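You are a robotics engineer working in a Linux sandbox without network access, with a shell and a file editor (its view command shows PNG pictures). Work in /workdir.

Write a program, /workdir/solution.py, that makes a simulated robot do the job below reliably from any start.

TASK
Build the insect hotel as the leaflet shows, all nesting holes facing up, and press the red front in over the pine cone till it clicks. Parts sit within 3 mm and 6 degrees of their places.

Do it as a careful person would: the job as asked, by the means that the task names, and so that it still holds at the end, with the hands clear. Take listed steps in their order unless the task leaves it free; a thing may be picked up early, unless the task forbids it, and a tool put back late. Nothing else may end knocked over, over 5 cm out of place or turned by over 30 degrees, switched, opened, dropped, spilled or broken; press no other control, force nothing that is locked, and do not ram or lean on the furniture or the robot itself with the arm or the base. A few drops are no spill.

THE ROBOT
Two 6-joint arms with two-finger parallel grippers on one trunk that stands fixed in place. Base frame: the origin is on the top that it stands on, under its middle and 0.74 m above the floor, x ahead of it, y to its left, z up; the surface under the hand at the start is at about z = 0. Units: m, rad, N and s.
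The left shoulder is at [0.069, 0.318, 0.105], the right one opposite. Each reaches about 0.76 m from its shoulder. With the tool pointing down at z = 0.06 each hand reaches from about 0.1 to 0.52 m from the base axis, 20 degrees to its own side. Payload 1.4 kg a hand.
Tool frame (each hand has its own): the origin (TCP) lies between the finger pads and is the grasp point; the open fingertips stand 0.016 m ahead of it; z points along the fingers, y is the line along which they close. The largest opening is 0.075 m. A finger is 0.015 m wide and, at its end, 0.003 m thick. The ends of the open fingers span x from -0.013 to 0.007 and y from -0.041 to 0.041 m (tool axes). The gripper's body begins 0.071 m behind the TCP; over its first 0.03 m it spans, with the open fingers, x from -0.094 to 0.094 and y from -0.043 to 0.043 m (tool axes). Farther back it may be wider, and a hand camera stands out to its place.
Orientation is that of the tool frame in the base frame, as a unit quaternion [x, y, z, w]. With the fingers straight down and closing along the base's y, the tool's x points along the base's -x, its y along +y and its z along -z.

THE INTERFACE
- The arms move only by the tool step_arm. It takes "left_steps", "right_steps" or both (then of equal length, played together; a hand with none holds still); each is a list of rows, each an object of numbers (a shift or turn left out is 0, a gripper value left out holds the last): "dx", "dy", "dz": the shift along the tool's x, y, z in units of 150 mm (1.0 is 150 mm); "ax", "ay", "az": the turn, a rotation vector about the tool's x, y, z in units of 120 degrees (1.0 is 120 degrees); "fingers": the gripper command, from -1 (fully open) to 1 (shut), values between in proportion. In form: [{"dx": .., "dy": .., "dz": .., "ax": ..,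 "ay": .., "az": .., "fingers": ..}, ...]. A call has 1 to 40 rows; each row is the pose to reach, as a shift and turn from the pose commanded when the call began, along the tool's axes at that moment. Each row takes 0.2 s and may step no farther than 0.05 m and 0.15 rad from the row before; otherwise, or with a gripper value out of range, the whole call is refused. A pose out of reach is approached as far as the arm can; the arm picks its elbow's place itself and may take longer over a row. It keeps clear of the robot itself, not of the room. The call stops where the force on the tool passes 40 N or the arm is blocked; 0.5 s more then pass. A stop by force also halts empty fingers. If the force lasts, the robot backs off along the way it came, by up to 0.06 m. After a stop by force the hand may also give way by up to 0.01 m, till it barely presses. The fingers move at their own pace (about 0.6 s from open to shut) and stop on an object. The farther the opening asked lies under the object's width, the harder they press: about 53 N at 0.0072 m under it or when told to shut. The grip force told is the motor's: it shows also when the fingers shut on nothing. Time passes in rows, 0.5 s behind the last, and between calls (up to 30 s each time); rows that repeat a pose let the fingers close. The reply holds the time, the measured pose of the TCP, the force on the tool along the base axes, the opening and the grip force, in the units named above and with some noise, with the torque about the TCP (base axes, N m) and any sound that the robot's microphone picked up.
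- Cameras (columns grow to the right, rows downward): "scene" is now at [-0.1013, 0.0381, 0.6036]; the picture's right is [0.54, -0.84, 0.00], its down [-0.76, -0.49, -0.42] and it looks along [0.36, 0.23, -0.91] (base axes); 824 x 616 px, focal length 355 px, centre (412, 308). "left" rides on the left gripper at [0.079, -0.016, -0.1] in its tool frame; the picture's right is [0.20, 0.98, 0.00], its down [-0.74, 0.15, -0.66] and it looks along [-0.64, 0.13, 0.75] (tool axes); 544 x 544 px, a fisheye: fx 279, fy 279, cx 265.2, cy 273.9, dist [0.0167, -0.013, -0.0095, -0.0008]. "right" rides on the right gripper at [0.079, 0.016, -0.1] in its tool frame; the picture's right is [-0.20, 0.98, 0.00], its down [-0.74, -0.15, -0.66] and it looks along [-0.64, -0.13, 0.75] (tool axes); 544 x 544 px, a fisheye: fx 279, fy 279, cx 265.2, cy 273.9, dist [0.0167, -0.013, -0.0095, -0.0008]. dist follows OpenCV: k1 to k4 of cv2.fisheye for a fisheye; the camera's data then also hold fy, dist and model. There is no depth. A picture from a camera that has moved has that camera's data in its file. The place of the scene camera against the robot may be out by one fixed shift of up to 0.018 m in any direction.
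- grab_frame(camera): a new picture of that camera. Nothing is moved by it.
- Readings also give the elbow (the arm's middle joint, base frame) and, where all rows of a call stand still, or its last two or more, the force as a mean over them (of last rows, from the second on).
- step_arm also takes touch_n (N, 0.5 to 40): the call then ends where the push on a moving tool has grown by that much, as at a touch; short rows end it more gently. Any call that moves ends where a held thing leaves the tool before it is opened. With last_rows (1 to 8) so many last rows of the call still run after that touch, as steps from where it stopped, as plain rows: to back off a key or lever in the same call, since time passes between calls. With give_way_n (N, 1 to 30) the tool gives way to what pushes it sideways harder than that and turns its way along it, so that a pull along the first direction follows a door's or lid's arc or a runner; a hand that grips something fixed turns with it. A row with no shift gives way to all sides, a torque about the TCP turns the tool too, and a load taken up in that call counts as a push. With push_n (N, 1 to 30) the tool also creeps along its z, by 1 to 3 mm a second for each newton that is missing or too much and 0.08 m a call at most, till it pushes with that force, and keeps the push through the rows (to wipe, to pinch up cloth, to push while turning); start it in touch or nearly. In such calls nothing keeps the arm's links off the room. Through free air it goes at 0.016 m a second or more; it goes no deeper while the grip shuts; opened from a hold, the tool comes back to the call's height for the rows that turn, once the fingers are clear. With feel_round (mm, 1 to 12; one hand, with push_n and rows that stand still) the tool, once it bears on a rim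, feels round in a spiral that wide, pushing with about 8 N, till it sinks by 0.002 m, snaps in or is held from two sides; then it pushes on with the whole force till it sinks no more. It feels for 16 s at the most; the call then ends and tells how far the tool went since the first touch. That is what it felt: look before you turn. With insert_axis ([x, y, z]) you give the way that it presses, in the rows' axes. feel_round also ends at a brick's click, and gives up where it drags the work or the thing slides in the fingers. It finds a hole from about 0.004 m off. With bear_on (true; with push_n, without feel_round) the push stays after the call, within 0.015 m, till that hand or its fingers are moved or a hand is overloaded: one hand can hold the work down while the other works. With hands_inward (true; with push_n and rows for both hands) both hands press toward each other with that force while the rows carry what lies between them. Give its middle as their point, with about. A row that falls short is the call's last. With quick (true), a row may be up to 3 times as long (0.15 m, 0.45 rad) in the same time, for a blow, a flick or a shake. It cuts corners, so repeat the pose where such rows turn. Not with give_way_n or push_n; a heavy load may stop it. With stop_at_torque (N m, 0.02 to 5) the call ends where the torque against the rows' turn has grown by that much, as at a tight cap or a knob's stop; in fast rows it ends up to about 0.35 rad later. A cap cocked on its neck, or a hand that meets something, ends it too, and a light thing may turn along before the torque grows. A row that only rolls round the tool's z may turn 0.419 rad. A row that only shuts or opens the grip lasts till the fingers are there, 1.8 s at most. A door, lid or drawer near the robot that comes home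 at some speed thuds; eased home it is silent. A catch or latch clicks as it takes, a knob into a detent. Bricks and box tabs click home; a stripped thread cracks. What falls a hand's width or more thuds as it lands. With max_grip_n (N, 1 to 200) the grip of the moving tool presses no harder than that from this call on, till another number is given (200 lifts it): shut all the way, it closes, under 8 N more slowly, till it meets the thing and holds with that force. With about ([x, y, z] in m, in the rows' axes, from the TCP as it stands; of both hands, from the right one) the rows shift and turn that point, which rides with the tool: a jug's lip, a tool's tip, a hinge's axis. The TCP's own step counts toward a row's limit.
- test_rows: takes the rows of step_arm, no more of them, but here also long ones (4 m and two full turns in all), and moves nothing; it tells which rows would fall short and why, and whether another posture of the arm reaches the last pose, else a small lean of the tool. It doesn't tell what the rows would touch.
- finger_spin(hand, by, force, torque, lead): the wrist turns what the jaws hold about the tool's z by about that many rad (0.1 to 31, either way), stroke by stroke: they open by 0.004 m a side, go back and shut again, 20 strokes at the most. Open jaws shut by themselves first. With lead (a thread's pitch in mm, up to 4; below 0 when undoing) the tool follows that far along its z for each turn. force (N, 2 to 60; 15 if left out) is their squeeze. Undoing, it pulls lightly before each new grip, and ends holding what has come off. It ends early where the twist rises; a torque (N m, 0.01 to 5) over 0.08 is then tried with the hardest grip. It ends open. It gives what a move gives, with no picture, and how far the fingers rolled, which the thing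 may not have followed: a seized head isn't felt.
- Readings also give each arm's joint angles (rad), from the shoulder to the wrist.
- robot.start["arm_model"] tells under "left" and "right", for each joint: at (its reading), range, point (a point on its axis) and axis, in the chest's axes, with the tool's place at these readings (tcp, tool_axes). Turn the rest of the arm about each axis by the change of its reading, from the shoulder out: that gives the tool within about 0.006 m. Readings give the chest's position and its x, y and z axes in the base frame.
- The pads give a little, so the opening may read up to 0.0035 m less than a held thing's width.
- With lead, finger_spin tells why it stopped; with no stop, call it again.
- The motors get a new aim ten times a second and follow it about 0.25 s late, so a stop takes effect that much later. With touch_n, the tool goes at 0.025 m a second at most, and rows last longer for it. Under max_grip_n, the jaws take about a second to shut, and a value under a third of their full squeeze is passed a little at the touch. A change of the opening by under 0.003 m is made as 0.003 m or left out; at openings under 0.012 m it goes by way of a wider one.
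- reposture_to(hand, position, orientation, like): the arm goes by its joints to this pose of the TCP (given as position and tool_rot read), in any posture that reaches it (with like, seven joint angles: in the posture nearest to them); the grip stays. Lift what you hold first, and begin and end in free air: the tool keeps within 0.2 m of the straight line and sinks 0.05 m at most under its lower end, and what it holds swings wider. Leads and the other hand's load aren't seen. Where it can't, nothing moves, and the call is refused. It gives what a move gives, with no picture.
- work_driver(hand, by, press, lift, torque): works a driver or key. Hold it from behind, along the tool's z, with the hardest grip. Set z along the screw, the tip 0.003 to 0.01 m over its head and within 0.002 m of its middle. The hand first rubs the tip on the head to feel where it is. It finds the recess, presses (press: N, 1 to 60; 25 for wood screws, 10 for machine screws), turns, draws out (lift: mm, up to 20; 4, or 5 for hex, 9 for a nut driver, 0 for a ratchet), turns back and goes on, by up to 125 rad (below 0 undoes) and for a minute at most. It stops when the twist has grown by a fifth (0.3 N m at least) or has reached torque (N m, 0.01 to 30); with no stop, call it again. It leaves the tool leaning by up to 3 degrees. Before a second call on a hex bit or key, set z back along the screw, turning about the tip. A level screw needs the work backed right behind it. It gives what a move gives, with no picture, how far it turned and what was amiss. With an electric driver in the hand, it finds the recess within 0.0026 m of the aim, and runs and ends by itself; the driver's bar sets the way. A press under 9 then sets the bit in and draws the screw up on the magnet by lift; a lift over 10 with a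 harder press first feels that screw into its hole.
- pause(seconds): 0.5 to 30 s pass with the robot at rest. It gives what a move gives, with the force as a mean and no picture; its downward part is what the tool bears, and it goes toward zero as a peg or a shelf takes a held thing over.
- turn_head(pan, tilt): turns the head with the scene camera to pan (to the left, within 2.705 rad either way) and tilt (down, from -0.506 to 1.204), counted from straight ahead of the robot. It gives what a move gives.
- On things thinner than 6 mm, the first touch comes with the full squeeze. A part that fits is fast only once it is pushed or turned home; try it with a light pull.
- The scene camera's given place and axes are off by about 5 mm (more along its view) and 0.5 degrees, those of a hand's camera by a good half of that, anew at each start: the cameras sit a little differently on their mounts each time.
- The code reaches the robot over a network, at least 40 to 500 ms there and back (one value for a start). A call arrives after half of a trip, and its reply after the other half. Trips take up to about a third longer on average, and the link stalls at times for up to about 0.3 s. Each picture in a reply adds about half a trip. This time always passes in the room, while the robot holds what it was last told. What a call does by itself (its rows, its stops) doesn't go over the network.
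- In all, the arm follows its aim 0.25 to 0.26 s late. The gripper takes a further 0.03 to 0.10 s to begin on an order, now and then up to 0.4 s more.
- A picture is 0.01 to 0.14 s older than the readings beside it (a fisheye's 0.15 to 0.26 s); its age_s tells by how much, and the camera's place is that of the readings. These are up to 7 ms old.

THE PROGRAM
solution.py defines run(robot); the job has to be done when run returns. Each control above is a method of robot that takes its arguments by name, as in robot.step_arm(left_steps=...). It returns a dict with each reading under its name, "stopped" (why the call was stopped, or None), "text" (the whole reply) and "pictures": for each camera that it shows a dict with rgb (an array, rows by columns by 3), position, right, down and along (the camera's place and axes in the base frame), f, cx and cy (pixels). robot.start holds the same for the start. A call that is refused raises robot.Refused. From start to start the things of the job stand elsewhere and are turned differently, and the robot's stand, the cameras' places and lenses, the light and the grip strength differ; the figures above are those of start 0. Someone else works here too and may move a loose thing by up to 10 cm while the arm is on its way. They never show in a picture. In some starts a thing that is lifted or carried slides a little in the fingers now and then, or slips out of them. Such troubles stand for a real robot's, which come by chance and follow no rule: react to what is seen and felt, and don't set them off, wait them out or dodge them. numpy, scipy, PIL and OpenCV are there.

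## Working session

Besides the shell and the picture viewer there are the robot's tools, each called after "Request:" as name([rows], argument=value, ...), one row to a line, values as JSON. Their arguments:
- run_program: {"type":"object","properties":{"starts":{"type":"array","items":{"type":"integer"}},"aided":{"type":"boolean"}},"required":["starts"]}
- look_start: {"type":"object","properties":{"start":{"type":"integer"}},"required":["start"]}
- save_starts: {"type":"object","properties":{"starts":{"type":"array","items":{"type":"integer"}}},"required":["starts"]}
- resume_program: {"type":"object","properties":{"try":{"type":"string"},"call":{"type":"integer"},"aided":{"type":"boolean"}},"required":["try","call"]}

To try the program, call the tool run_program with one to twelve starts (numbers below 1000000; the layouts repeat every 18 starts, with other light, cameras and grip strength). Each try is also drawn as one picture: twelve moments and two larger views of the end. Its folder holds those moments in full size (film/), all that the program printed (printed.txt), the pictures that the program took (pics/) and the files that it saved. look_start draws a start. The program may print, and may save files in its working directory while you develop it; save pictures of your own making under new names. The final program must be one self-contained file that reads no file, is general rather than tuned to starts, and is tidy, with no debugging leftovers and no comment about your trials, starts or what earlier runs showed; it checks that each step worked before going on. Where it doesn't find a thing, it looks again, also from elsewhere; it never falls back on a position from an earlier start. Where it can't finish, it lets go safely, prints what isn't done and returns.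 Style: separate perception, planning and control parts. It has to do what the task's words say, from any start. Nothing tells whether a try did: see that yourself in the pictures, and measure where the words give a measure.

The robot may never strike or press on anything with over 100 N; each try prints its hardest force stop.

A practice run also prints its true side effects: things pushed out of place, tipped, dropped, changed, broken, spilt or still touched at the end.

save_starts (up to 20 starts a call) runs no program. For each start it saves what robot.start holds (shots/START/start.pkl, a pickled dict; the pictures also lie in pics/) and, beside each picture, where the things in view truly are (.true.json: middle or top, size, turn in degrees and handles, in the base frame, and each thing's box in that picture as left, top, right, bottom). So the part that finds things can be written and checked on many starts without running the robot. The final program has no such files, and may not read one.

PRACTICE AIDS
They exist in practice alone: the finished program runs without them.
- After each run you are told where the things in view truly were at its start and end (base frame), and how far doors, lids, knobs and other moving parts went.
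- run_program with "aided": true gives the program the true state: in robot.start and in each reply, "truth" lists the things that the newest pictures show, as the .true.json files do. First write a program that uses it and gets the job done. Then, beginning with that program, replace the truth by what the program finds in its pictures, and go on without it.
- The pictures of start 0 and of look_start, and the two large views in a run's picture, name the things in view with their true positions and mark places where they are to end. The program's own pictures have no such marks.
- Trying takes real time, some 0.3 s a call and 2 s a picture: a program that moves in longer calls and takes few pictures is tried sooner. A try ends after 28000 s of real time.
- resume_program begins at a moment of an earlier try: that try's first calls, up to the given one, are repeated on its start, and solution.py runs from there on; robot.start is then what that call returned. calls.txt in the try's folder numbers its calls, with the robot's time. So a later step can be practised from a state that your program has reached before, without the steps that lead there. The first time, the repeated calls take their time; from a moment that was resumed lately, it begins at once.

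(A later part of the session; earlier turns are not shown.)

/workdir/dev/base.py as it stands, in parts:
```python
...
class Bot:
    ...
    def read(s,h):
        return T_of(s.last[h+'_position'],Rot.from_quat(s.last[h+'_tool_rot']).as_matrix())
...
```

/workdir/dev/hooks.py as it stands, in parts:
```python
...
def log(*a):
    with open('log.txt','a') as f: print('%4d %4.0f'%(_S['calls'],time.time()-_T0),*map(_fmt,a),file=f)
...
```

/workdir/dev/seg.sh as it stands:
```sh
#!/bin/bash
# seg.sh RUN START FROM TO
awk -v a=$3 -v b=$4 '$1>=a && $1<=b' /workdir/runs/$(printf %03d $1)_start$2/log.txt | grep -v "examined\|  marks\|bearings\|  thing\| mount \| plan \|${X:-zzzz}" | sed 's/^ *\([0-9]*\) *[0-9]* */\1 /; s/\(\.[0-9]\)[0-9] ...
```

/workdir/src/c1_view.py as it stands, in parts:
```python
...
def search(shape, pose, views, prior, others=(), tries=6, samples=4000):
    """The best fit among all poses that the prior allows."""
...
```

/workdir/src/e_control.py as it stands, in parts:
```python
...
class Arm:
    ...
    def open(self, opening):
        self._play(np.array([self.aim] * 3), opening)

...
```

```bash
cd /workdir; for s in 56 60 61 62 64; do echo "== $s"; grep -E "DROPPED|LEG|MISHAP|GIVEN UP|ends pine|SEATED" runs/024_start$s/log.txt | cut -c1-150 | head -34; done
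```

```text
== 56
  60  242 LEG pine cone left <454.0 212.7 32.7 yaw-4.5 lean-0.0,-0.0> grasp <453.2 216.9 39.5 yaw100.5 lean4.5,-24.5 DOWN> to None
  73  276 DROPPED pine cone <443.8 203.0 171.9 yaw0.7 lean-14.4,1.6>
  73  276 MISHAP the left arm was stopped on its way
 128  471 ends pine cone <547.4 195.8 19.2 yaw-5.5 lean-66.4,5.1 DOWN> TRUE-believed [-0.65 -0.60 -1.15] tilt 113 []
 128  481 LEG bamboo tube left <483.7 307.2 47.1 yaw2.8 lean0.4,-0.3> grasp <480.3 307.8 82.3 yaw167.7 lean19.2,-3.9 DOWN> to <184.1 43.5 34.0 yaw0.0 
 145  533 MISHAP no plan for pine cone
 178  673 ends pine cone <546.3 195.0 19.9 yaw-13.3 lean-63.6,12.3 DOWN> TRUE-believed [0.51 0.18 -1.94] tilt 113 []
 178  682 MISHAP no plan for pine cone
 210  827 ends pine cone <546.5 194.7 19.6 yaw-11.3 lean-64.5,10.4 DOWN> TRUE-believed [0.25 0.56 -1.58] tilt 113 []
 210  842 MISHAP no plan for pine cone
 210  842 GIVEN UP no pine cone is to be found within reach
 232  940 LEG roof board right <404.7 -318.2 50.4 yaw0.9 lean0.3,0.2> grasp <403.9 -318.1 92.4 yaw-179.1 lean-0.3,-0.2 DOWN> to <122.9 117.5 39.5 yaw-
 245  971 DROPPED roof board <303.1 22.1 179.8 yaw-20.0 lean-12.1,-12.5>
 245  971 MISHAP the right arm was stopped on its way
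 254  998 LEG roof board right <405.7 -252.3 51.9 yaw0.8 lean-0.1,0.8> grasp <404.6 -251.7 93.9 yaw-179.2 lean0.1,-0.8 DOWN> to <122.9 117.5 39.5 yaw-
 270 1034 LEG roof board left <122.9 117.5 39.5 yaw-30.0 lean0.0,0.0> grasp <119.8 119.4 80.7 yaw150.0 lean17.2,-9.8 DOWN> to None
 282 1057 DROPPED roof board <142.8 103.7 178.0 yaw-31.5 lean-2.1,3.8>
 282 1057 MISHAP the left arm was stopped on its way
 291 1087 LEG roof board right <269.0 -130.5 26.1 yaw-34.6 lean-34.4,-55.2 LYING> grasp <249.6 -166.4 22.9 yaw-174.7 lean-5.5,83.9 LYING> to <111.3 -9
 294 1096 MISHAP a part isn't where it was
 303 1131 LEG roof board right <268.9 -130.0 26.1 yaw-34.4 lean-34.2,-55.4 LYING> grasp <249.6 -166.0 22.6 yaw-174.5 lean-5.7,83.5 LYING> to <111.3 -9
 319 1183 LEG roof board left <111.3 -92.7 39.5 yaw-150.0 lean0.0,0.0> grasp <114.5 -90.8 80.7 yaw30.0 lean-17.2,-9.8 DOWN> to None
 333 1211 DROPPED roof board <117.9 -103.8 148.9 yaw-149.2 lean-1.9,8.5>
 333 1211 MISHAP the left arm was stopped on its way
 343 1242 LEG roof board left <119.4 -91.9 39.3 yaw-146.1 lean-5.2,7.9> grasp <118.7 -84.2 79.9 yaw30.4 lean-11.5,-18.6 DOWN> to None
 360 1289 SEATED roof board 0.744 [0.4 0.5 1.5 -3.3 -0.4 -2.5]  124
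 360 1312 LEG drilled block left <162.3 -12.7 34.1 yaw101.5 lean-0.2,-0.2> grasp <163.2 -12.6 70.1 yaw11.5 lean0.2,0.2 DOWN> to <252.5 464.6 34.0 yaw0
 379 1372 LEG bamboo tube right <185.5 7.9 12.3 yaw-82.8 lean4.8,-85.2 LYING> grasp <184.4 -16.2 24.0 yaw-85.2 lean15.0,0.9 DOWN> to <417.9 -507.9 11.
 396 1427 LEG bamboo tube left <170.9 213.2 34.6 yaw42.4 lean-0.7,-0.1> grasp <169.5 212.9 70.6 yaw-167.6 lean0.7,0.1 DOWN> to <236.5 524.4 34.0 yaw0.
 413 1468 MISHAP no plan for roof board
 423 1497 MISHAP no plan for roof board
 436 1532 MISHAP no plan for roof board
 436 1532 GIVEN UP no roof board is to be found within reach
 447 1568 MISHAP no plan for roof board
== 60
  79  358 LEG pine cone right <453.9 19.6 31.4 yaw-19.1 lean-0.0,0.0> grasp <449.6 18.8 38.2 yaw-169.1 lean24.6,4.6 DOWN> to None
  83  371 MISHAP a part isn't where it was
  94  411 LEG pine cone right <437.7 -65.4 32.6 yaw2.5 lean-0.1,-0.1> grasp <433.9 -63.5 39.4 yaw152.4 lean22.1,-11.2 DOWN> to None
 105  433 DROPPED pine cone <434.6 -77.3 110.7 yaw5.4 lean0.0,-0.3>
 105  433 MISHAP the right arm was stopped on its way
 115  460 LEG pine cone right <438.1 -65.1 33.2 yaw-9.4 lean-0.0,0.0> grasp <434.2 -63.4 40.0 yaw155.6 lean22.7,-10.1 DOWN> to None
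 136  504 SEATED pine cone 0.691 [-1.27 -0.33 -0.02 -0.07 -0.35 -0.06] TRUE-believed [-0.95 0.98 0.50] tilt 0 [] 46
 138  512 LEG roof board right <391.9 -469.2 50.1 yaw-0.2 lean0.1,0.2> grasp <387.1 -469.1 90.6 yaw179.9 lean29.9,-0.2 DOWN> to None
 151  536 DROPPED roof board <395.8 -431.6 180.1 yaw-4.4 lean-11.8,4.3>
 151  536 MISHAP the right arm was stopped on its way
 205  832 LEG roof board right <391.1 -533.1 51.4 yaw-0.7 lean-0.6,-1.8> grasp <385.8 -534.4 91.7 yaw178.2 lean30.6,1.2 DOWN> to None
 223  904 SEATED roof board 0.76 [1.1 -0.1 -2.7 -0.0 2.4 3.9]  73
 247  975 LEG roof board right <394.4 -503.0 30.0 yaw180.0 lean0.0,89.0 LYING> grasp <323.0 -472.1 29.6 yaw120.0 lean60.0,29.9 LYING> to <236.1 -678.3
 259 1018 MISHAP the fingers didn't close on the roof board
 267 1039 LEG roof board right <404.8 -521.3 30.8 yaw165.9 lean14.1,75.9 LYING> grasp <427.7 -566.6 30.6 yaw115.9 lean64.1,25.9 LYING> to <86.1 -693.0
 279 1069 DROPPED roof board <336.3 -608.6 137.8 yaw138.4 lean34.2,49.9 DOWN>
 279 1069 MISHAP the right arm was stopped on its way
 287 1095 MISHAP no plan for roof board
 295 1125 MISHAP no plan for roof board
 303 1153 MISHAP no plan for roof board
 303 1153 GIVEN UP no roof board is to be found within reach
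 311 1181 MISHAP no plan for roof board
 319 1224 MISHAP no plan for roof board
 327 1262 MISHAP no plan for roof board
 327 1262 GIVEN UP no roof board is to be found within reach
 335 1297 MISHAP no plan for roof board
 343 1331 MISHAP no plan for roof board
 351 1361 MISHAP no plan for roof board
 351 1361 GIVEN UP no roof board is to be found within reach
 353 1368 SEATED roof board 0.778 [0.1 -0.3 2.5 11.2 -24.9 -10.8]  128
== 61
  74  329 LEG short divider left <388.9 36.4 37.9 yaw179.6 lean0.1,-0.6> grasp <366.6 36.4 55.6 yaw179.5 lean9.9,0.5 DOWN> to None
  85  352 DROPPED short divider <380.4 50.2 183.6 yaw-178.1 lean-14.0,9.5>
  85  352 MISHAP the left arm was stopped on its way
  95  386 LEG short divider left <386.5 87.7 16.9 yaw-174.7 lean-5.3,84.7 LYING> grasp <405.4 89.4 32.0 yaw-174.7 lean0.2,0.3 DOWN> to <86.5 603.1 4.7
 114  440 LEG short divider left <86.5 603.1 4.7 yaw0.0 lean0.0,-90.0 LYING> grasp <63.3 603.1 19.1 yaw0.0 lean30.0,-0.0 DOWN> to <206.6 632.5 58.5 ya
 130  472 LEG short divider left <206.6 632.5 58.5 yaw180.0 lean-90.0,0.0 LYING> grasp <190.2 632.5 83.4 yaw-0.0 lean60.0,-0.0 DOWN> to None
 152  531 SEATED short divider 0.792 [-0.1 -1.3 -0.3 -45.9 -5.5 -7.4] TRUE-believed [-0.88 0.49 0.00] tilt 0 [] 48
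 152  532 LEG long divider left <388.2 -24.2 37.1 yaw-0.6 lean0.3,-0.2> grasp <329.6 -23.6 54.6 yaw179.3 lean19.7,-0.0 DOWN> to None
 165  553 DROPPED long divider <385.4 6.9 186.9 yaw-6.3 lean-9.2,8.1>
 165  553 MISHAP the left arm was stopped on its way
 188  662 LEG long divider left <418.6 -12.3 29.7 yaw167.8 lean12.2,77.8 LYING> grasp <432.4 -15.3 42.2 yaw167.5 lean39.1,-7.6 DOWN> to <86.2 558.1 82
 197  687 MISHAP the long divider slipped out of the fingers
 244  914 LEG long divider left <418.3 -10.8 30.0 yaw167.1 lean12.8,77.1 LYING> grasp <395.2 -5.6 44.1 yaw167.1 lean19.6,-4.2 DOWN> to <86.2 558.1 82.
 263  963 LEG long divider left <86.2 558.1 82.5 yaw56.6 lean30.0,-60.0 LYING> grasp <94.5 543.9 142.4 yaw120.0 lean-25.7,48.6 DOWN> to None
 283 1032 SEATED long divider 0.946 [-0.1 0.0 0.4 -7.4 -1.7 -1.5] TRUE-believed [1.30 0.41 0.00] tilt 0 [] 86
 283 1032 LEG pine cone left <447.9 376.4 33.0 yaw-0.6 lean0.0,0.0> grasp <443.6 376.5 39.8 yaw179.4 lean25.0,-0.3 DOWN> to None
 294 1053 DROPPED pine cone <411.6 253.9 118.0 yaw-0.3 lean0.4,0.1>
 294 1053 MISHAP the left arm was stopped on its way
 304 1075 LEG pine cone left <435.6 308.3 32.3 yaw-2.9 lean-0.0,0.0> grasp <432.7 311.5 39.1 yaw132.1 lean16.5,-18.3 DOWN> to None
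 322 1112 SEATED pine cone 0.414 [-1.55 -0.67 -0.03 0.22 -0.29 0.08] TRUE-believed [-0.28 1.93 0.50] tilt 0 [] 98
 326 1124 SEATED pine cone 0.476 [-0.58 -0.59 -0.50 0.33 -0.27 -0.08] TRUE-believed [-0.46 0.88 0.50] tilt 0 [] 99
 326 1124 LEG red front left <400.6 501.3 16.6 yaw-0.4 lean-0.4,-0.3> grasp <397.3 503.0 38.7 yaw149.4 lean17.5,-9.7 DOWN> to None
 339 1152 DROPPED red front <416.3 334.4 128.3 yaw-0.0 lean-2.1,-0.3>
 339 1152 MISHAP the left arm was stopped on its way
 351 1200 LEG red front left <420.5 396.8 16.9 yaw0.2 lean0.1,-0.1> grasp <418.7 399.9 39.1 yaw120.2 lean9.8,-17.1 DOWN> to None
 371 1251 SEATED red front 0.903 [-0.4 1.1 0.8 4.0 1.2 0.5]  111
 373 1254 SEATED red front 0.924 [-1.1 0.3 1.3 5.4 -6.6 2.5]  112
== 62
  64  315 LEG pine cone left <478.7 301.5 31.9 yaw-4.0 lean-0.0,0.0> grasp <474.7 302.9 38.7 yaw161.0 lean23.6,-7.9 DOWN> to None
  75  353 DROPPED pine cone <460.9 233.2 110.3 yaw0.5 lean2.2,-0.2>
  75  353 MISHAP the left arm was stopped on its way
  99  432 ends pine cone <446.6 285.0 29.9 yaw-1.2 lean-67.0,1.1 DOWN> TRUE-believed [0.16 -0.30 0.09] tilt 113 []
  99  436 LEG pine cone left <446.6 285.0 29.9 yaw-1.2 lean-67.0,1.1 DOWN> grasp <444.5 285.0 37.7 yaw178.8 lean8.0,-0.2 DOWN> to <95.5 599.2 22.5 yaw
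 131  528 ends pine cone <110.8 595.6 17.7 yaw157.7 lean58.4,-20.5 DOWN> TRUE-believed [-0.28 0.65 0.31] tilt 113 []
 131  539 LEG pine cone left <110.8 595.6 17.7 yaw157.7 lean58.4,-20.5 DOWN> grasp <112.2 595.1 25.6 yaw157.7 lean-16.6,6.7 DOWN> to <96.4 479.2 22.5 
 142  568 DROPPED pine cone <91.4 541.2 180.2 yaw143.8 lean45.5,44.3 LYING>
 142  568 MISHAP the left arm was stopped on its way
 150  601 LEG pine cone left <387.5 541.0 20.4 yaw-8.9 lean-0.0,-0.0> grasp <386.4 539.7 28.2 yaw-128.9 lean3.2,3.9 DOWN> to <95.5 599.2 20.5 yaw0.0 l
 173  662 LEG pine cone left <95.2 602.8 20.1 yaw4.8 lean-0.0,-0.0> grasp <93.4 598.9 26.9 yaw-115.2 lean10.4,22.5 DOWN> to None
 193  707 SEATED pine cone 0.428 [-6.8 1.1 -0.2 1.2 2.3 -0.0] TRUE-believed [-4.3 -2.7 -3.5] tilt 112 [] 67
 197  720 SEATED pine cone 0.277 [-3.11 0.47 -0.13 -0.01 -0.24 0.02] TRUE-believed [-2.5 -3.3 -3.5] tilt 112 [] 68
 201  735 SEATED pine cone 0.323 [-2.45 0.20 -0.15 0.30 -0.48 -0.13] TRUE-believed [-3.9 -2.7 -3.5] tilt 112 [] 69
 208  796 LEG roof board right <404.0 -179.4 49.8 yaw0.2 lean0.3,1.7> grasp <401.8 -178.2 91.5 yaw-179.6 lean9.7,-1.6 DOWN> to <354.9 -14.0 51.5 yaw0.
 221  831 DROPPED roof board <422.3 -162.1 242.0 yaw-2.2 lean-19.8,-8.3>
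 221  831 MISHAP the right arm was stopped on its way
 231  870 LEG roof board right <407.8 -243.5 51.5 yaw1.0 lean0.1,-2.2> grasp <405.5 -245.1 93.2 yaw-179.4 lean9.9,2.3 DOWN> to <295.6 -119.4 51.5 yaw-
 247  922 LEG roof board left <295.6 -119.4 51.5 yaw-60.0 lean0.0,0.0> grasp <293.8 -116.2 92.7 yaw120.0 lean9.8,-17.2 DOWN> to None
 262  955 DROPPED roof board <421.5 129.1 228.4 yaw-47.5 lean-14.6,5.6>
 262  955 MISHAP the left arm was stopped on its way
 281 1013 LEG roof board right <456.2 -203.4 41.5 yaw-178.5 lean-2.5,78.8 LYING> grasp <490.9 -240.2 45.6 yaw132.5 lean47.3,40.5 LYING> to <387.9 -433
 291 1042 MISHAP the fingers didn't close on the roof board
 301 1073 LEG roof board right <457.1 -209.4 34.3 yaw-177.9 lean-1.3,80.8 LYING> grasp <385.3 -181.5 45.1 yaw121.7 lean58.4,31.6 LYING> to <387.9 -433
 315 1105 MISHAP the right arm was stopped on its way
 327 1146 LEG roof board right <442.2 -204.9 35.8 yaw-149.5 lean-30.5,59.5 LYING> grasp <366.2 -215.3 36.1 yaw160.5 lean19.5,70.5 LYING> to <387.9 -43
 337 1174 MISHAP the fingers didn't close on the roof board
 347 1206 LEG long divider right <405.9 -114.1 37.8 yaw-179.6 lean-0.0,-0.3> grasp <403.6 -114.2 55.5 yaw-179.6 lean10.0,0.4 DOWN> to <324.9 -14.2 38.
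 360 1245 DROPPED long divider <368.9 -52.1 113.5 yaw180.0 lean-1.8,-1.5>
 360 1245 MISHAP the right arm was stopped on its way
 369 1285 LEG roof board left <456.6 -202.9 35.0 yaw-163.1 lean-17.1,70.7 LYING> grasp <444.6 -163.1 41.3 yaw-173.0 lean7.1,-78.5 LYING> to <185.5 599
 378 1305 MISHAP the fingers don't get round the roof board
 378 1315 LEG roof board left <457.5 -199.8 35.3 yaw-163.2 lean-17.0,70.9 LYING> grasp <446.2 -159.8 41.6 yaw16.8 lean17.0,-70.9 LYING> to <186.4 479.
 382 1326 MISHAP a part isn't where it was
== 64
  60  225 LEG pine cone left <464.1 53.5 31.6 yaw-3.0 lean-0.0,-0.1> grasp <461.2 54.4 39.1 yaw161.9 lean14.3,-4.5 DOWN> to <121.1 139.1 20.5 yaw0.0 l
  73  264 DROPPED pine cone <306.3 35.9 194.7 yaw10.7 lean-4.0,6.8>
  73  264 MISHAP the left arm was stopped on its way
  94  373 ends pine cone <504.4 44.2 24.0 yaw-68.8 lean20.2,-63.1 LYING> TRUE-believed [1.59 -0.40 0.99] tilt 64 []
  94  377 LEG pine cone left <504.4 44.2 24.0 yaw-68.8 lean20.2,-63.1 LYING> grasp <502.6 48.9 30.3 yaw111.2 lean11.0,-29.6 DOWN> to <346.3 363.9 22.5
 103  396 MISHAP the fingers don't get round the pine cone
 103  400 LEG pine cone left <505.7 43.1 23.9 yaw-56.1 lean32.2,-52.5 LYING> grasp <502.8 47.3 30.2 yaw123.9 lean17.2,-26.1 DOWN> to <346.3 363.9 22.5
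 132  470 LEG pine cone left <343.0 341.9 20.2 yaw-1.3 lean-0.0,0.0> grasp <343.4 340.2 28.1 yaw-76.3 lean-1.2,4.8 DOWN> to <121.1 139.1 20.5 yaw0.0 l
 144  501 DROPPED pine cone <168.6 152.4 122.7 yaw-176.3 lean-0.5,0.7>
 144  501 MISHAP the left arm was stopped on its way
 162  574 ends pine cone <147.7 234.6 21.4 yaw-4.3 lean0.0,0.0> TRUE-believed [-1.5 -2.5 -3.4] tilt 135 []
 162  582 LEG pine cone left <147.7 234.6 21.4 yaw-4.3 lean0.0,0.0> grasp <148.9 235.7 29.3 yaw40.7 lean-3.8,-3.3 DOWN> to <121.1 139.1 20.5 yaw0.0 le
 174  605 MISHAP the fingers don't get round the pine cone
 174  617 LEG pine cone left <144.6 230.9 21.4 yaw-4.8 lean0.0,0.1> grasp <144.4 230.8 29.5 yaw-154.8 lean-4.6,-2.2 DOWN> to <121.1 139.1 20.5 yaw0.0 
 182  632 MISHAP the fingers don't get round the pine cone
 182  639 LEG pine cone left <146.9 233.6 21.4 yaw-4.0 lean0.0,0.0> grasp <147.0 233.8 29.5 yaw56.0 lean2.8,4.1 DOWN> to <121.1 139.1 20.5 yaw0.0 lean
 190  653 MISHAP the fingers don't get round the pine cone
 190  660 LEG pine cone left <144.8 231.4 21.4 yaw-4.3 lean0.0,0.0> grasp <142.0 230.1 28.8 yaw-154.3 lean13.5,6.4 DOWN> to <121.1 139.1 20.5 yaw0.0 l
 200  674 MISHAP the fingers don't get round the pine cone
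 200  681 LEG pine cone left <147.5 233.6 21.4 yaw-3.8 lean0.0,0.0> grasp <142.6 231.2 27.4 yaw-153.8 lean31.0,14.6 DOWN> to <121.1 139.1 20.5 yaw0.0 
 210  695 MISHAP the fingers don't get round the pine cone
 210  700 LEG pine cone left <144.5 232.4 21.4 yaw-1.0 lean-0.0,0.0> grasp <141.8 229.8 28.5 yaw44.0 lean24.4,23.5 DOWN> to <121.1 139.1 20.5 yaw0.0 l
 212  706 MISHAP the left arm was stopped on its way
 212  717 LEG pine cone left <144.5 232.4 21.4 yaw-1.0 lean-0.0,0.0> grasp <140.7 230.3 28.2 yaw-151.0 lean21.7,11.8 DOWN> to <121.1 139.1 20.5 yaw0.0
 222  731 MISHAP the fingers don't get round the pine cone
 222  745 LEG pine cone left <144.8 232.4 21.3 yaw4.4 lean-0.0,0.0> grasp <143.2 231.8 29.2 yaw-160.6 lean4.7,1.6 DOWN> to <121.1 139.1 20.5 yaw0.0 le
 229  756 MISHAP the fingers don't get round the pine cone
 229  769 LEG pine cone left <148.6 233.9 21.4 yaw3.4 lean-0.0,0.0> grasp <147.0 233.3 29.2 yaw-161.6 lean4.8,1.5 DOWN> to <121.1 139.1 20.5 yaw0.0 le
 236  778 MISHAP the fingers don't get round the pine cone
 236  785 LEG pine cone left <147.9 233.6 21.4 yaw2.5 lean-0.0,0.1> grasp <146.3 233.1 29.2 yaw-162.5 lean4.8,1.4 DOWN> to <121.1 139.1 20.5 yaw0.0 le
 243  794 MISHAP the fingers don't get round the pine cone
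 243  799 LEG pine cone left <148.4 233.9 21.4 yaw3.6 lean-0.0,0.1> grasp <146.8 233.4 29.2 yaw-161.4 lean4.8,1.5 DOWN> to <121.1 139.1 20.5 yaw0.0 le
 250  808 MISHAP the fingers don't get round the pine cone
 250  816 LEG pine cone left <148.0 234.0 21.3 yaw3.4 lean-0.0,0.1> grasp <146.3 233.5 29.2 yaw-161.6 lean4.8,1.5 DOWN> to <121.1 139.1 20.5 yaw0.0 le
```

```bash
cd /workdir
cat > dev/story.py <<'E'
import sys,re
run,start=int(sys.argv[1]),sys.argv[2]; lo=int(sys.argv[3]) if len(sys.argv)>3 else 0; n=int(sys.argv[4]) if len(sys.argv)>4 else 30
out=[]
def short(p):
    m=re.match(r'<(\S+) (\S+) (\S+) yaw(\S+) lean(\S+),(\S+?)( \w+)?>',p); import math
    a,b=float(m[5]),float(m[6]); t=math.degrees(math.asin(min(1,math.hypot(math.sin(math.radians(a)),math.sin(math.radians(b))))))
    return '(%.0f,%.0f,%.0f y%.0f t%.0f%s)'%(*map(float,m.groups()[:4]),t,'D' if m[7]==' DOWN' else '')
for l in open('/workdir/runs/%03d_start%s/log.txt'%(run,start)):
    w=l.split()
    if len(w)<3 or not w[0].isdigit() or int(w[0])<lo: continue
    P=re.findall(r'<[^>]*>',l)
    if w[2]=='LEG': out.append('%s %s %s%s'%(w[0],' '.join(l.split('<')[0].split()[-2:])[:-3],short(P[0]),'>'+short(P[2]) if len(P)>2 else '>seat'))
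    elif not out: continue
    elif w[2]=='DROPPED': out[-1]+=' DROP'+short(P[0])
    elif w[2]=='MISHAP':
        t=' '.join(w[3:]).replace('the ','').replace('fingers ','')[:24]
        if 'DROP' in out[-1] and 'stopped' in l: continue
        out[-1]+=' !' if out[-1].rstrip(' !').endswith(t.strip()) else ' !'+t
    elif w[2]=='GIVEN': out[-1]+=' GIVEN UP'
    elif w[2]=='SEATED' and not out[-1].endswith(' S'): out[-1]+=' S'
print('\n'.join(o[:170] for o in out[:n])); print('...',len(out))
E
for s in 54 55 57 58 59; do echo "== $s"; python dev/story.py 24 $s 0 22; done
```

```text
== 54
66 cone l (417,454,32 y-11 t0)>seat DROP(415,420,110 y-12 t0)
89 cone l (417,451,32 y-4 t0)>seat S
111 board l (366,-12,49 y1 t1)>seat DROP(382,37,144 y-6 t5)
132 board l (361,-77,50 y0 t0)>seat S
154 board l (367,37,46 y0 t34)>(54,587,40 y-60 t0) DROP(387,124,184 y26 t46) !no plan for roof board ! ! GIVEN UP !no plan for roof board !
438 board ri (377,92,68 y-164 t88)>(251,-42,52 y60 t0)
456 board l (251,-42,52 y60 t0)>seat !didn't close on roof boa
477 board l (248,-40,52 y59 t1)>seat !didn't close on roof boa
498 board l (243,-38,52 y59 t1)>seat !didn't close on roof boa
521 board l (238,-35,52 y58 t1)>seat !didn't close on roof boa
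544 board l (235,-33,52 y57 t1)>seat !didn't close on roof boa
567 board l (232,-31,52 y57 t1)>seat !didn't close on roof boa
590 board l (228,-29,52 y56 t1)>seat !didn't close on roof boa
613 board l (227,-28,52 y55 t1)>seat !don't get round roof boa
621 board ri (226,-27,51 y55 t0)>(85,122,40 y150 t0) DROP(172,55,159 y103 t2)
643 board ri (153,139,23 y107 t80)>(402,-267,4 y0 t90) !a part isn't where it wa
657 board ri (153,139,23 y107 t80)>(402,-267,4 y0 t90) !didn't close on roof boa
675 board l (151,140,23 y-74 t79)>(53,707,4 y120 t90) !didn't close on roof boa
694 board l (149,142,22 y-77 t80)>(53,707,4 y120 t90) !didn't close on roof boa
712 board l (148,142,23 y-78 t80)>(53,707,4 y120 t90) !didn't close on roof boa
731 board l (148,143,22 y-79 t81)>(53,707,4 y120 t90) !didn't close on roof boa
749 board l (148,144,22 y-78 t81)>(53,707,4 y120 t90) !didn't close on roof boa
... 36
== 55
69 divider l (398,61,37 y-179 t0)>seat DROP(331,189,150 y-172 t10) !no plan for short divide !
230 divider ri (199,260,83 y37 t85)>(124,-81,26 y30 t0) !didn't close on short di !no plan for short divide
333 divider l (206,155,75 y19 t82)>(149,519,58 y180 t90) !a part isn't where it wa
347 divider ri (390,65,32 y23 t90)>(470,-318,58 y150 t90)
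363 divider ri (470,-318,58 y150 t90)>(124,-81,26 y30 t0)
380 divider l (124,-81,26 y30 t0)>seat S
401 divider l (399,1,37 y0 t0)>seat DROP(355,154,164 y-47 t5) !no plan for long divider
492 divider ri (226,122,107 y28 t74)>(365,-214,82 y-120 t90) !didn't close on long div !no plan for long divider
587 divider l (194,149,114 y23 t81)>(117,714,26 y0 t0) !a part isn't where it wa !no plan for long divider
686 divider ri (226,119,100 y27 t72D)>(365,-214,82 y-120 t90) !didn't close on long div !no plan for long divider
769 divider ri (198,152,104 y22 t83)>(470,-318,26 y60 t0) !a part isn't where it wa !no plan for long divider
866 divider ri (225,118,102 y20 t73)>(258,-5,94 y180 t90) !didn't close on long div !no plan for long divider ! ! GIVEN UP !no plan for long divider
1122 divider l (230,119,98 y24 t77)>(117,714,26 y30 t0) !a part isn't where it wa !no plan for long divider
1216 divider l (192,149,114 y25 t83)>(117,714,26 y0 t0) !a part isn't where it wa !no plan for long divider
1299 divider ri (227,119,103 y30 t74)>(365,-214,82 y-120 t90) !didn't close on long div !no plan for long divider
1413 divider ri (199,151,112 y26 t82)>(470,-318,26 y60 t0) !don't get round long div
1421 divider ri (195,146,110 y20 t82)>(365,-214,82 y-120 t90) !didn't close on long div !no plan for long divider
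1519 divider l (198,151,101 y22 t82)>(304,-125,94 y-90 t90) !a part isn't where it wa !no plan for long divider
1609 divider l (193,150,112 y24 t83)>(304,-125,94 y-90 t90) !a part isn't where it wa !no plan for long divider ! ! GIVEN UP
1792 cone l (439,363,31 y2 t0)>seat !a part isn't where it wa
1868 cone l (437,428,32 y8 t0)>seat DROP(413,306,116 y38 t7)
1953 cone l (381,407,32 y-0 t0)>(243,-5,32 y0 t0)
... 32
== 57
65 divider ri (401,-155,37 y-180 t0)>seat DROP(400,-105,118 y-178 t8)
86 divider ri (401,-215,37 y0 t0)>(396,-535,26 y0 t0) DROP(431,-393,134 y0 t2)
156 block ri (270,-139,46 y85 t1)>(261,-430,34 y0 t0) !no plan for short divide ! ! GIVEN UP !no plan for long divider ! ! GIVEN UP
479 cone l (467,176,33 y32 t0)>seat DROP(412,39,116 y31 t0)
566 cone l (440,90,33 y9 t0)>seat S
584 front l (409,308,17 y-0 t0)>seat DROP(423,266,150 y0 t2)
671 front l (414,298,17 y1 t0)>seat S
... 7
== 58
66 cone l (449,295,32 y-20 t0)>seat DROP(435,266,156 y-7 t7)
89 cone l (502,303,21 y-4 t0)>seat !a part isn't where it wa
118 cone l (502,303,23 y4 t0)>(342,610,20 y0 t0)
144 cone l (337,617,20 y4 t0)>seat DROP(359,595,172 y4 t17)
166 cone l (409,690,22 y-31 t0)>seat S
203 board ri (388,-172,49 y-0 t1)>(294,-5,52 y0 t0) DROP(350,-81,159 y-1 t11)
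228 board ri (390,-138,52 y-1 t1)>(294,-5,52 y0 t0)
244 board l (294,-5,52 y0 t0)>seat DROP(409,179,244 y-46 t18)
316 board ri (388,-236,52 y0 t2)>(294,-5,52 y0 t0)
331 board l (294,-5,52 y0 t0)>seat DROP(416,176,313 y-49 t31)
363 bundle l (366,267,46 y-6 t0)>(159,-5,34 y0 t0) DROP(357,210,133 y-23 t3)
390 bundle l (400,240,47 y-12 t60D)>(162,610,24 y0 t90)
415 tube l (478,387,47 y10 t1)>(174,-5,34 y0 t0)
439 board l (468,249,34 y112 t85)>(86,491,11 y180 t90)
466 tube l (161,428,35 y-2 t0)>(114,10,34 y0 t0)
491 tube l (188,482,34 y12 t0)>(175,160,34 y0 t0)
516 bundle l (162,610,24 y0 t90)>(248,-185,46 y0 t0)
534 board l (86,491,11 y180 t90)>(297,610,11 y-150 t90)
553 board l (297,610,11 y-150 t90)>(147,610,40 y-30 t0) !didn't close on roof boa
569 board l (314,606,12 y-146 t90)>(87,611,40 y180 t0) !a part isn't where it wa
580 board l (314,605,12 y-146 t90)>(87,611,40 y180 t0)
597 board l (87,611,40 y180 t0)>seat !didn't close on roof boa
... 59
== 59
64 divider ri (389,-130,37 y0 t0)>seat DROP(290,44,307 y3 t33) !no plan for short divide
168 divider l (180,70,81 y-11 t79)>(231,525,58 y180 t90) !a part isn't where it wa !no plan for short divide
266 divider ri (174,78,85 y-12 t82)>(248,-495,26 y0 t0) !a part isn't where it wa !no plan for short divide
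369 divider ri (181,87,79 y20 t83)>(248,-495,58 y180 t90) !a part isn't where it wa !no plan for short divide ! ! GIVEN UP
565 divider ri (389,-190,37 y-0 t0)>seat DROP(362,-100,120 y39 t2)
585 divider ri (379,-170,31 y17 t90)>(248,-510,82 y90 t90)
603 divider ri (248,-510,82 y90 t90)>seat !long divider doesn't go 
659 divider ri (414,-510,82 y90 t90)>seat !long divider doesn't go 
720 divider ri (414,-510,82 y90 t90)>seat !long divider doesn't go 
773 divider ri (414,-510,26 y0 t0)>seat !long divider doesn't go 
827 divider l (82,-76,26 y0 t0)>seat !long divider doesn't go 
879 divider l (411,525,26 y0 t0)>seat !have no room in hotel
927 divider l (171,525,26 y0 t0)>seat !long divider doesn't go 
976 divider l (411,525,26 y0 t0)>seat !a part isn't where it wa
987 divider l (416,521,26 y-2 t2)>seat !a pose is out of reach
1003 divider l (81,524,26 y180 t0)>seat !a part isn't where it wa
1015 divider l (82,544,4 y-156 t90)>(352,315,94 y120 t90)
1031 divider l (352,315,94 y120 t90)>seat !long divider doesn't go 
1079 divider l (411,465,26 y0 t0)>seat S
1100 cone l (444,211,31 y-11 t0)>seat DROP(406,84,117 y-13 t1)
1121 cone l (431,140,31 y3 t0)>seat
... 21
```

```bash
cd /workdir; sed -n '/^class Obstacles/,$p' src/d1_room.py; sed -n 1,40p src/f1_workshop.py
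```

```text
class Obstacles:
    """Height maps of all that stands on the table, each grown sideways by one of RADII (millimetres)."""

    RADII = (1, 4, 9, 14, 45)
    CORNER, SIZE = np.array([-450, -1000]), np.array([1400, 2000])

    def __init__(self, bodies):
        outlines = []
        for corners in bodies:
            cells = (corners[:, :2] / MM - self.CORNER).round().astype(np.int32)
            outlines.append((int(np.ceil(corners[:, 2].max() / MM - 0.2)), cv2.convexHull(cells)))
        self.maps = [np.zeros(self.SIZE[::-1], np.int16) for _ in self.RADII]
        for height, outline in sorted(outlines, key=lambda item: item[0]):
            for heights, radius in zip(self.maps, self.RADII):
                cv2.fillConvexPoly(heights, outline, height)
                cv2.polylines(heights, [outline], True, height, 2 * radius)

    def height(self, points, level):
        cells = np.clip((points[..., :2] / MM - self.CORNER + 0.5).astype(np.int32), 0, self.SIZE - 1)
        return self.maps[level][cells[..., 1], cells[..., 0]] * MM

    def headroom(self, points, level):
        """How far each row of points can sink before it comes within that level's radius of something."""
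        return (points[..., 2] - self.height(points, level)).min(axis=-1) - self.RADII[level] * MM


def surface_points(solids, spacing):
    """The solids' corners and further points all over them."""
    shares = np.array([(i, j, 16 - i - j) for i in range(17) for j in range(17 - i)]) / 16
    points = np.vstack([solid.corners for solid in solids]
                       + [shares @ solid.corners[face] for solid in solids for face in solid.hull.simplices])
    return points[np.unique((points / spacing).round(), axis=0, return_index=True)[1]]


FINGER_PROBES = [surface_points(finger_solids(20 * MM, FINGER_BULK[:2]), 5 * MM),
                 surface_points(finger_solids(20 * MM, FINGER_BULK[1:]), 13 * MM)]
BODY_PROBES = surface_points([PALM, CAMERA_BOX, CAMERA_BRACKET], 25 * MM)
HAND_PROBES = surface_points([PALM, CAMERA_BOX, CAMERA_BRACKET, *FINGER_RAIL.solids], 25 * MM)
OWN_PROBES = MM * np.array([(7, y, z) for z in (16, -20, -56, -80, -100) for y in (-43, 0, 43)]
                           + [(x, y, z) for x in (-30, -65) for z in (-25, -56, -100) for y in (-43, 43)]
                           + [(-92, y, -56) for y in (-25, 25)])


def distance_from_box(points, low, high):
    return np.linalg.norm(points - np.clip(points, MM * np.array(low), MM * np.array(high)), axis=-1)


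def leeway(arm, postures):
    """As the joints' margin, but also small where the hand or its camera comes near the upper link or an arm's foot."""
    frames = arm.kinematics.frames(np.nan_to_num(postures))
    points = apply(frames[..., -1, :, :], np.vstack([OWN_PROBES, arm.model.mount[:3, 3] + [10 * MM, 0, 0]]))
    from_link = distance_from_box(apply(inverse(frames[..., 2, :, :]), points), (0, -12, -264), (0, 12, 0)) - 44 * MM
    from_link[..., -1] -= 10 * MM
    from_shoulder = distance_from_box(apply(inverse(frames[..., 1, :, :]), points), (-40, -30, -100), (17, 30, 17)) - 28 * MM
    points[..., 1] = np.abs(points[..., 1])
    points[..., :2] -= np.abs(arm.kinematics.base[:2])
    from_foot = np.minimum(distance_from_box(points, (-36, -100, 0), (36, 100, 60)) - 10 * MM,
                           distance_from_box(points, (0, 0, 0), (0, 0, 140)) - 58 * MM)
    return np.minimum(arm.kinematics.margin(postures), np.min([from_link, from_shoulder, from_foot], axis=(0, -1)) / 0.15)


def headroom(frames, openings, obstacles, generous=False):
    """For a stack of postures, how far the arm could sink before it comes too near to an obstacle."""
    tools, joints = frames[:, -1], frames[..., :3, 3]
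    links = [joints[:, a] + share * (joints[:, b] - joints[:, a]) for a, b in ((1, 2), (2, 3), (3, 4))
             for share in (0.5, 0.75, 1)][2:]
    links += [joints[:, 4] + 55 * MM * side * frames[:, 4, :3, 0] for side in SIDES]
    rooms = [obstacles.headroom(np.stack(links, axis=1), 4),
             obstacles.headroom(apply(tools, HAND_PROBES if generous else BODY_PROBES), 2 + generous)]
    outward = tools[:, None, :3, 1] * np.reshape(openings / 2 - 10 * MM, (-1, 1, 1))
    for level, probes in enumerate(FINGER_PROBES):
        rooms.append(obstacles.headroom(apply(tools, probes) + np.sign(probes[:, 1:2]) * outward, level + generous))
    return np.min(rooms, axis=0)


class Router:
    """Finds a way through free air for one arm, with what it holds, as a list of postures."""

    TIGHT, ROOMY, HIGH = 1, 2, 3

    def __init__(self, arm, obstacles):
        self.arm, self.obstacles = arm, obstacles
        self.load = arm.held and apply(arm.grip, surface_points(arm.held.kind.shape.solids, 10 * MM))

    def route(self, start, goal):
        """The shortest way that clears whatever part may stand on the table, or else a roomy one, or any."""
        firsts, lasts = ([end] + [via for via in self._raised(end) if self._grade(end, via, [end]) > 0][:4]
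                         for end in (start, goal))
        detours = np.random.default_rng(0).uniform(np.minimum(start, goal) - [0.3, 0.6, 0.4, 0.2, 0.2, 0.3],
                                                   np.maximum(start, goal) + [0.3, 0.0, 0.1, 0.2, 0.2, 0.3], (200, 6))
        detours = detours[leeway(self.arm, detours) > 0.1]
        detours = detours[self._headroom(self.arm.model.frames(detours), True) > 30 * MM][:20]
        grade = functools.lru_cache(None)(lambda first, second: self._grade(np.array(first), np.array(second), [start, goal]))
        for wanted, middles in ((self.HIGH, [[]]), (self.ROOMY, [[]]), (self.ROOMY, detours[:, None]),
                                (self.TIGHT, [[], *detours[:, None]])):
            ways = [list(dict.fromkeys(map(tuple, [start, first, *middle, last, goal])))
                    for first, middle, last in itertools.product(firsts, middles, lasts)]
            for way in sorted(ways, key=lambda way: np.abs(np.diff(way, axis=0)).max(axis=1).sum() + 0.05 * len(way)):
                if all(grade(*stretch) >= wanted for stretch in zip(way, way[1:])):
                    return np.array(way[1:] or way)
        raise Mishap("no free way for the arm")

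    def _raised(self, posture):
        """Postures that have the tool higher up than this one."""
        tool, across = self.arm.model.tool(posture), np.array([np.sin(posture[0]), -np.cos(posture[0]), 0])
        vias = []
        for height in (0.05, 0.11, 0.17):
            options = self.arm.model.angles(nudged(tool, [[0, 0, height, *(lean * across)] for lean in np.arange(0, 0.8, 0.1)]))
            vias += list(options[leeway(self.arm, options) > 0.04][:1])
        vias += [posture - change for change in ([0, 0.3, 0, 0, 0, 0], [0, 0.2, 0.3, -0.3, 0, 0], [0, 0.3, 0.4, 0, 0, 0])]
        return [via for via in vias if leeway(self.arm, via) > 0.02]

    def _headroom(self, frames, generous):
        room = headroom(frames, self.arm.opening, self.obstacles, generous)
        if self.load is not None:
            room = np.minimum(room, self.obstacles.headroom(apply(frames[:, -1], self.load), 3 if generous else 1))
        return room

    def _grade(self, first, second, ends):
        """How free a stretch is, or zero. Near the ends of the way it may be as tight as they are."""
        frames = self.arm.model.frames(np.linspace(first, second, 3 + int(np.abs(second - first).max() / 0.03)))
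        ends = self.arm.model.frames(np.array(ends))
        if self._headroom(frames, False).min() < min(2 * MM, self._headroom(ends, False).min() - 0.5 * MM):
            return 0
        distance, angle = np.transpose([gap(frames[:, -1], end[-1]) for end in ends], (1, 0, 2))
        frames = frames[(distance + 0.05 * angle).min(axis=0) > 85 * MM]
        if self._headroom(frames, True).min(initial=1) < 8 * MM:
            return self.TIGHT
        lowest = apply(frames[:, -1], FINGERTIPS if self.load is None else self.load)[..., 2].min(initial=1)
        return self.HIGH if lowest > 88 * MM else self.ROOMY


AHEAD, BESIDE_THE_FINGERS = [(-0.2, 0, 1)], [(-0.45, 0.6, 0.68), (-0.45, -0.6, 0.68)]


def viewpoints(arm, point, distances, obstacles, sights=AHEAD):
    """Free postures from which the hand's camera sees the point along one of the sights, and the camera's places."""
    random = np.random.default_rng(0)
    cameras = np.tile(np.eye(4), (12000 * len(sights), 1, 1))
    cameras[:, :3, :3] = Rotation.random(len(cameras), random_state=0).as_matrix()
    in_camera = np.repeat(unit(np.array(sights)) @ arm.model.mount[:3, :3], 12000, axis=0)
    sight = np.sum(cameras[:, :3, :3] * in_camera[:, None], axis=2)
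    cameras[:, :3, 3] = point - sight * random.uniform(*distances, (len(cameras), 1))
    postures = arm.model.angles(cameras[sight[:, 2] < -0.35] @ inverse(arm.model.mount), 1)
    postures = postures[(leeway(arm, postures) > 0.12) & (np.abs(postures[:, 4]) < 1.0)]
    frames = arm.model.frames(postures)
    free = headroom(frames, arm.opening, obstacles, True) > 25 * MM
    free &= apply(frames[:, -1], np.vstack([BODY_PROBES, PINCH[:3, 3]]))[..., 2].min(axis=1, initial=1) > 125 * MM
    return postures[free], (frames[free, -1] @ arm.model.mount)[:, :3, 3]


# =============================================================================
# The job
# =============================================================================

class Workshop:
    """The robot at its table: moves the arms through free air and keeps the scene up to date."""

    def __init__(self, robot):
        self.robot = robot
        self.arms = [Arm(robot, hand) for hand in HANDS]
        self.scene = None
        self.table_colours = {}

    def other(self, arm):
        return self.arms[arm is self.arms[0]]

    def obstacles(self, arm, without=None):
        """What stands in this arm's way while the other one is parked."""
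        other = self.other(arm)
        frames = other.model.frames(other.rest)
        parked = [apply(frames[joint], shape.corners) for joint, shape in [*ARM_LINKS, (-1, gripper_shape(FULL_OPENING))]]
        return Obstacles(self.scene.bodies(without) + parked)

    def travel(self, arm, posture, opening=None):
        """Takes the arm to a posture through free air, after the other one has made room."""
        if posture is not arm.rest:
            self.park(self.other(arm))
        arm.confirm_aim()
        if not arm.swing(Router(arm, self.obstacles(arm, arm.held)).route(arm.angles, posture), opening):
            raise Mishap(f"the {arm.hand} arm was stopped on its way")

    def park(self, arm):
        if np.abs(arm.angles - arm.rest).max() > 0.1:
            self.travel(arm, arm.rest)

    def stand_back(self):
        for arm in self.arms * 2 if self.scene else ():
            with contextlib.suppress(Mishap, self.robot.Refused):
```

```bash
cd /workdir; cat > dev/slips.py <<'E'
import glob,re,sys
for f in sorted(glob.glob('/workdir/runs/%s_start*/log.txt'%sys.argv[1])):
    L=open(f).read().split('\n')
    if any('DROPPED' in l for l in L): continue
    for i,l in enumerate(L):
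        if 'left the tool' in l or ('slipped out' in l and not any('left the tool' in x for x in L[max(0,i-4):i])):
            leg=[x for x in L[:i] if ' LEG ' in x]
            if not leg: continue
            leg=leg[-1]; sh=[x for x in L[:i] if ' shut ' in x][-1]
            fg=[x for x in L[max(0,i-2):i+5] if 'forget' in x]
            name=leg.split('<')[0].split()[4]
            nx=[x for x in L[i:] if ' LEG ' in x and name in x]
            p=lambda s:'(%.0f,%.0f,%.0f)'%tuple(map(float,re.search(r'<(\S+) (\S+) (\S+)',s).groups()))
            print(f.split('/')[3],name,'call+%d'%(int(l.split()[0])-int(sh.split()[0])),p(leg),'lost',p(fg[0]) if fg else '')
E
python dev/slips.py '0[12]?'
```

```text
013_start14 divider call+3 (412,-136,38) lost (412,-135,62)
015_start23 tube call+1 (166,400,37) lost (169,402,35)
015_start23 tube call+3 (298,309,49) lost (298,314,72)
015_start23 block call+3 (83,-478,24) lost (84,-477,53)
015_start23 board call+3 (172,-538,40) lost (168,-538,65)
015_start24 block call+3 (294,-369,45) lost (295,-366,72)
015_start27 tube call+3 (196,416,34) lost (200,415,58)
015_start27 board call+3 (412,-336,50) lost (410,-337,74)
015_start27 board call+37 (412,-336,50) lost 
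015_start29 tube call+3 (176,441,12) lost (176,443,39)
019_start22 cone call+1 (484,288,32) lost (489,291,51)
019_start22 board call+28 (411,-159,53) lost 
019_start25 cone call+1 (459,411,32) lost (458,411,54)
019_start25 cone call+1 (464,411,32) lost (461,412,54)
019_start25 cone call+1 (464,411,32) lost (463,409,56)
019_start25 cone call+1 (472,417,32) lost (470,416,53)
019_start31 cone call+1 (460,409,33) lost (458,410,56)
019_start31 cone call+1 (462,409,32) lost (460,410,56)
019_start31 cone call+1 (464,412,32) lost (463,415,54)
019_start31 cone call+1 (470,413,32) lost (470,415,55)
019_start32 cone call+1 (453,177,32) lost (456,177,56)
019_start33 block call+3 (179,-212,39) lost (242,-157,208)
019_start33 block call+3 (410,-522,34) lost (416,-530,153)
019_start33 board call+1 (400,-332,51) lost (400,-333,76)
020_start36 tube call+1 (117,465,35) lost (120,463,60)
020_start36 tube call+3 (216,-229,12) lost (304,-189,186)
020_start36 board call+1 (342,-85,51) lost (341,-83,76)
020_start46 divider call+3 (413,-304,38) lost (412,-306,107)
020_start46 block call+1 (172,-98,34) lost (170,-98,60)
020_start46 board call+1 (412,-434,52) lost (412,-435,77)
022_start37 tube call+3 (313,444,47) lost (319,374,166)
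022_start37 tube call+1 (538,520,14) lost (539,522,78)
022_start38 tube call+3 (190,283,35) lost (201,285,109)
022_start40 tube call+1 (179,216,34) lost (179,218,60)
022_start40 tube call+1 (161,437,35) lost (162,436,60)
022_start44 brick call+3 (270,-172,47) lost (272,-183,142)
022_start50 block call+3 (169,122,34) lost (169,121,115)
022_start66 brick call+3 (268,-431,24) lost (314,-345,200)
```

```bash
cd /workdir; W=150 dev/seg.sh 24 57 76 200 | grep -v -E "bearings|thing (bamboo|drilled|red|pine|reed|clay|hollow|perf)" | head -50; cat dev/lib.py | head -70; ls runs/024_start57
```

```text
77 DROPPED short divider <399.9 -104.8 118.3 yaw-177.8 lean-7.7,-2.8>
77 MISHAP the right arm was stopped on its way
77 forget short divider <399.9 -104.8 118.3 yaw-177.8 lean-7.7,-2.8>
86 survey 4 missing
86 LEG long divider right <401.0 -215.0 37.0 yaw0.0 lean-0.1,-0.4> grasp <398.6 -215.1 54.7 yaw179.9 lean10.1,0.4 DOWN> to <396.5 -534.8 26.0 yaw0.0 l
89 closely long divider <400.9 -214.7 36.8 yaw0.3 lean-0.3,0.7> 0.844 1 [-0.1 0.2 -0.3 -18.7 -2.7 4.1] 32
92 at grasp [-0.2 1.5 -0.8] T [-0.0 -0.0 1.2] tilt 0
93 shut 9 9.4 [0.1 0.6 -2.1 -0.9 1.5 -2.7]
95 in hand 0.938 124 [-0.0 -0.2 -0.5 4.3 0.2 1.2] 34
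95 T [-0.3 -0.1 0.0] tilt 1
98 DROPPED long divider <431.3 -392.8 134.3 yaw0.0 lean-1.5,0.8>
98 MISHAP the right arm was stopped on its way
98 forget long divider <431.3 -392.8 134.3 yaw0.0 lean-1.5,0.8>
110 survey 4 missing ['long divider']
120 survey 8 missing ['long divider']
141 survey 16 missing ['long divider']
150 survey 20 missing ['long divider']
156 survey 22 missing ['long divider']
156 LEG drilled block right <270.0 -139.3 45.6 yaw84.6 lean-0.4,0.4> grasp <268.8 -138.9 81.6 yaw174.6 lean0.4,-0.4 DOWN> to <261.2 -430.1 34.0 yaw0.0
159 closely drilled block <269.9 -138.5 46.0 yaw84.7 lean-0.5,-0.0> 0.921 1 [-0.1 0.8 0.5 7.7 -1.9 0.6] 57
162 at grasp [0.0 0.8 -0.0] T [-0.2 -0.5 -0.0] tilt 0
163 shut 49 49 [-0.2 1.1 -1.9 -0.7 7.4 1.7]
165 in hand 0.8 137 [0.4 -0.2 -0.4 4.5 -3.7 -0.6] 59
165 T [-0.1 0.5 -0.7] tilt 0
168 in hand 0.922 137 [-0.1 -0.0 0.2 0.5 1.2 -0.3] 60
168 T [0.0 0.1 -0.3] tilt 1
170 put down [0.0 0.3 0.0 2.2 3.1 1.5]
173 forget short divider <398.6 -95.7 16.6 yaw-161.6 lean-18.4,71.6 LYING>
182 survey 4 missing ['long divider']
192 survey 8 missing ['long divider']
import glob,pickle,sys,time,json,os
os.environ.setdefault('OMP_NUM_THREADS','1'); os.environ.setdefault('OPENBLAS_NUM_THREADS','1')
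for _f in sorted(glob.glob('/workdir/src/*.py')): exec(compile(open(_f).read(),_f,'exec'))
np.set_printoptions(precision=2,suppress=True,linewidth=200)
OFF={0:(.35,.25),1:(.4,.2),7:(.4,.2),13:(.4,.2),4:(.4,.1),8:(.4,.1),11:(.4,.1),12:(.4,.1),16:(.4,-.05),10:(.4,-.1),6:(.4,-.2)}
def true_hotel(s): o=OFF.get(s%18,(.4,0)); return shift(o[0]-.105,o[1]+.02)
BYNAME={k.name:k for k in KINDS}
def draw(v,items,sc=1,gam=1):
    im=cv2.resize((255*(v.rgb/255.)**gam).astype(np.uint8),None,fx=sc,fy=sc,interpolation=cv2.INTER_CUBIC)
    for n,it in enumerate(items):
        for u in v.outline(*it)[2]: cv2.circle(im,tuple((((u+.5)*sc-.5)*16).round().astype(int)),8,[(0,255,255),(255,0,255),(0,255,0),(0,0,255)][n%4],-1,cv2.LINE_AA,4)
    return np.ascontiguousarray(im[...,::-1])
def sheet(ims,cols,out='/workdir/view/a.png'):
    h,w=max(i.shape[0] for i in ims),max(i.shape[1] for i in ims); ims=[np.pad(i,((0,h-i.shape[0]),(0,w-i.shape[1]),(0,0))) for i in ims]
    while len(ims)%cols: ims.append(ims[0]*0)
    cv2.imwrite(out,np.vstack([np.hstack(ims[i:i+cols]) for i in range(0,len(ims),cols)]))
_SH={}
def load_view(f):
    d=pickle.load(open(f,'rb')); v=View.__new__(View); v.__dict__=d; v.rgb=cv2.imdecode(d['rgb'],-1); bl=[]
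    for cs,p,g in d['blockers']:
        k=np.vstack(cs).tobytes()
        if k not in _SH: _SH[k]=Shape([Solid(c) for c in cs],spacing=1)
        bl.append((_SH[k],p,g))
    v.blockers=bl; return v
def rundir(s,n=None): return sorted(glob.glob('/workdir/runs/%s_start%d'%('%03d'%n if n else '*',s)))[-1]
def survey_dir(s): return rundir(s,9 if s in(0,5) else 10 if s in(2,3,4,6,7,8,9) else 11)
def run_hotel(d):
    w=[l for l in open(d+'/log.txt') if ' hotel <' in l][0].split('<')[1].split(); return level_pose(float(w[0])*MM,float(w[1])*MM,0,float(w[3][3:])*DEG)
def load_run(d): return run_hotel(d),[load_view(f) for f in sorted(glob.glob(d+'/views/*.pkl'))]
exec(open('/workdir/dev/hooks.py').read().split('def log')[0])
VERB=[os.environ.get('V')]
def log(*a):
    if VERB[0]: print(*map(_fmt,a))
def all_truth(s,V,H):
    out=[]
    for v in V[::-1]:
        for t in v.truth or []:
            if t['name'] in [*BYNAME,'gable front'] and not any(o['name']==t['name'] and np.linalg.norm(np.subtract(o['centre'],t['centre']))<.01 for o in out): out.append(dict(t))
    for t in out: t['p']=apply(H@inverse(true_hotel(s)),t['centre']); t['kind']=BYNAME.get(t['name'],FRONT)
    return out
def repose(H,V):
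    for v in V[17:]:
        f=Fit(TRAY,H,[v],carried(spread(2*MM,.006),v.pose,H),12,[(HOTEL,H)]); log('    marks tray',f.support,f.count)
        if f.support>.4: v.pose=H@inverse(f.pose)@v.pose
class FakeRobot:
    def __init__(s,n): s.start=pickle.load(open('/workdir/shots/%d/start.pkl'%n,'rb'))
    def grab_frame(s,camera): return s.start
def fake_shop(s):
    shop=Workshop(FakeRobot(s)); shop.scene=sc=Scene(true_hotel(s)); M=true_hotel(s)@inverse(run_hotel(survey_dir(s)))
    for n,p in pickle.load(open('/workdir/dev/scene%d.pkl'%s,'rb')):
        p=M@p; k=BYNAME[n]
        if k is BOARD and p[0,0]<0: p=p@turn(2,np.pi)
        if abs(p[2,2])<.5 and sc.off_the_mat(apply(p,[0,0,.03]))<sc.off_the_mat(p[:3,3]): p=p@UPSIDE_DOWN
        sc.things.append(Thing(k,p))
    while sc.missing(TUBE): sc.things.append(Thing(TUBE,make_pose({0:(.3,.649,.046),7:(.245,.57,.046)}[s])))
    return shop
calls.txt
film
film.png
log.txt
pics
printed.txt
solution.py
views
```

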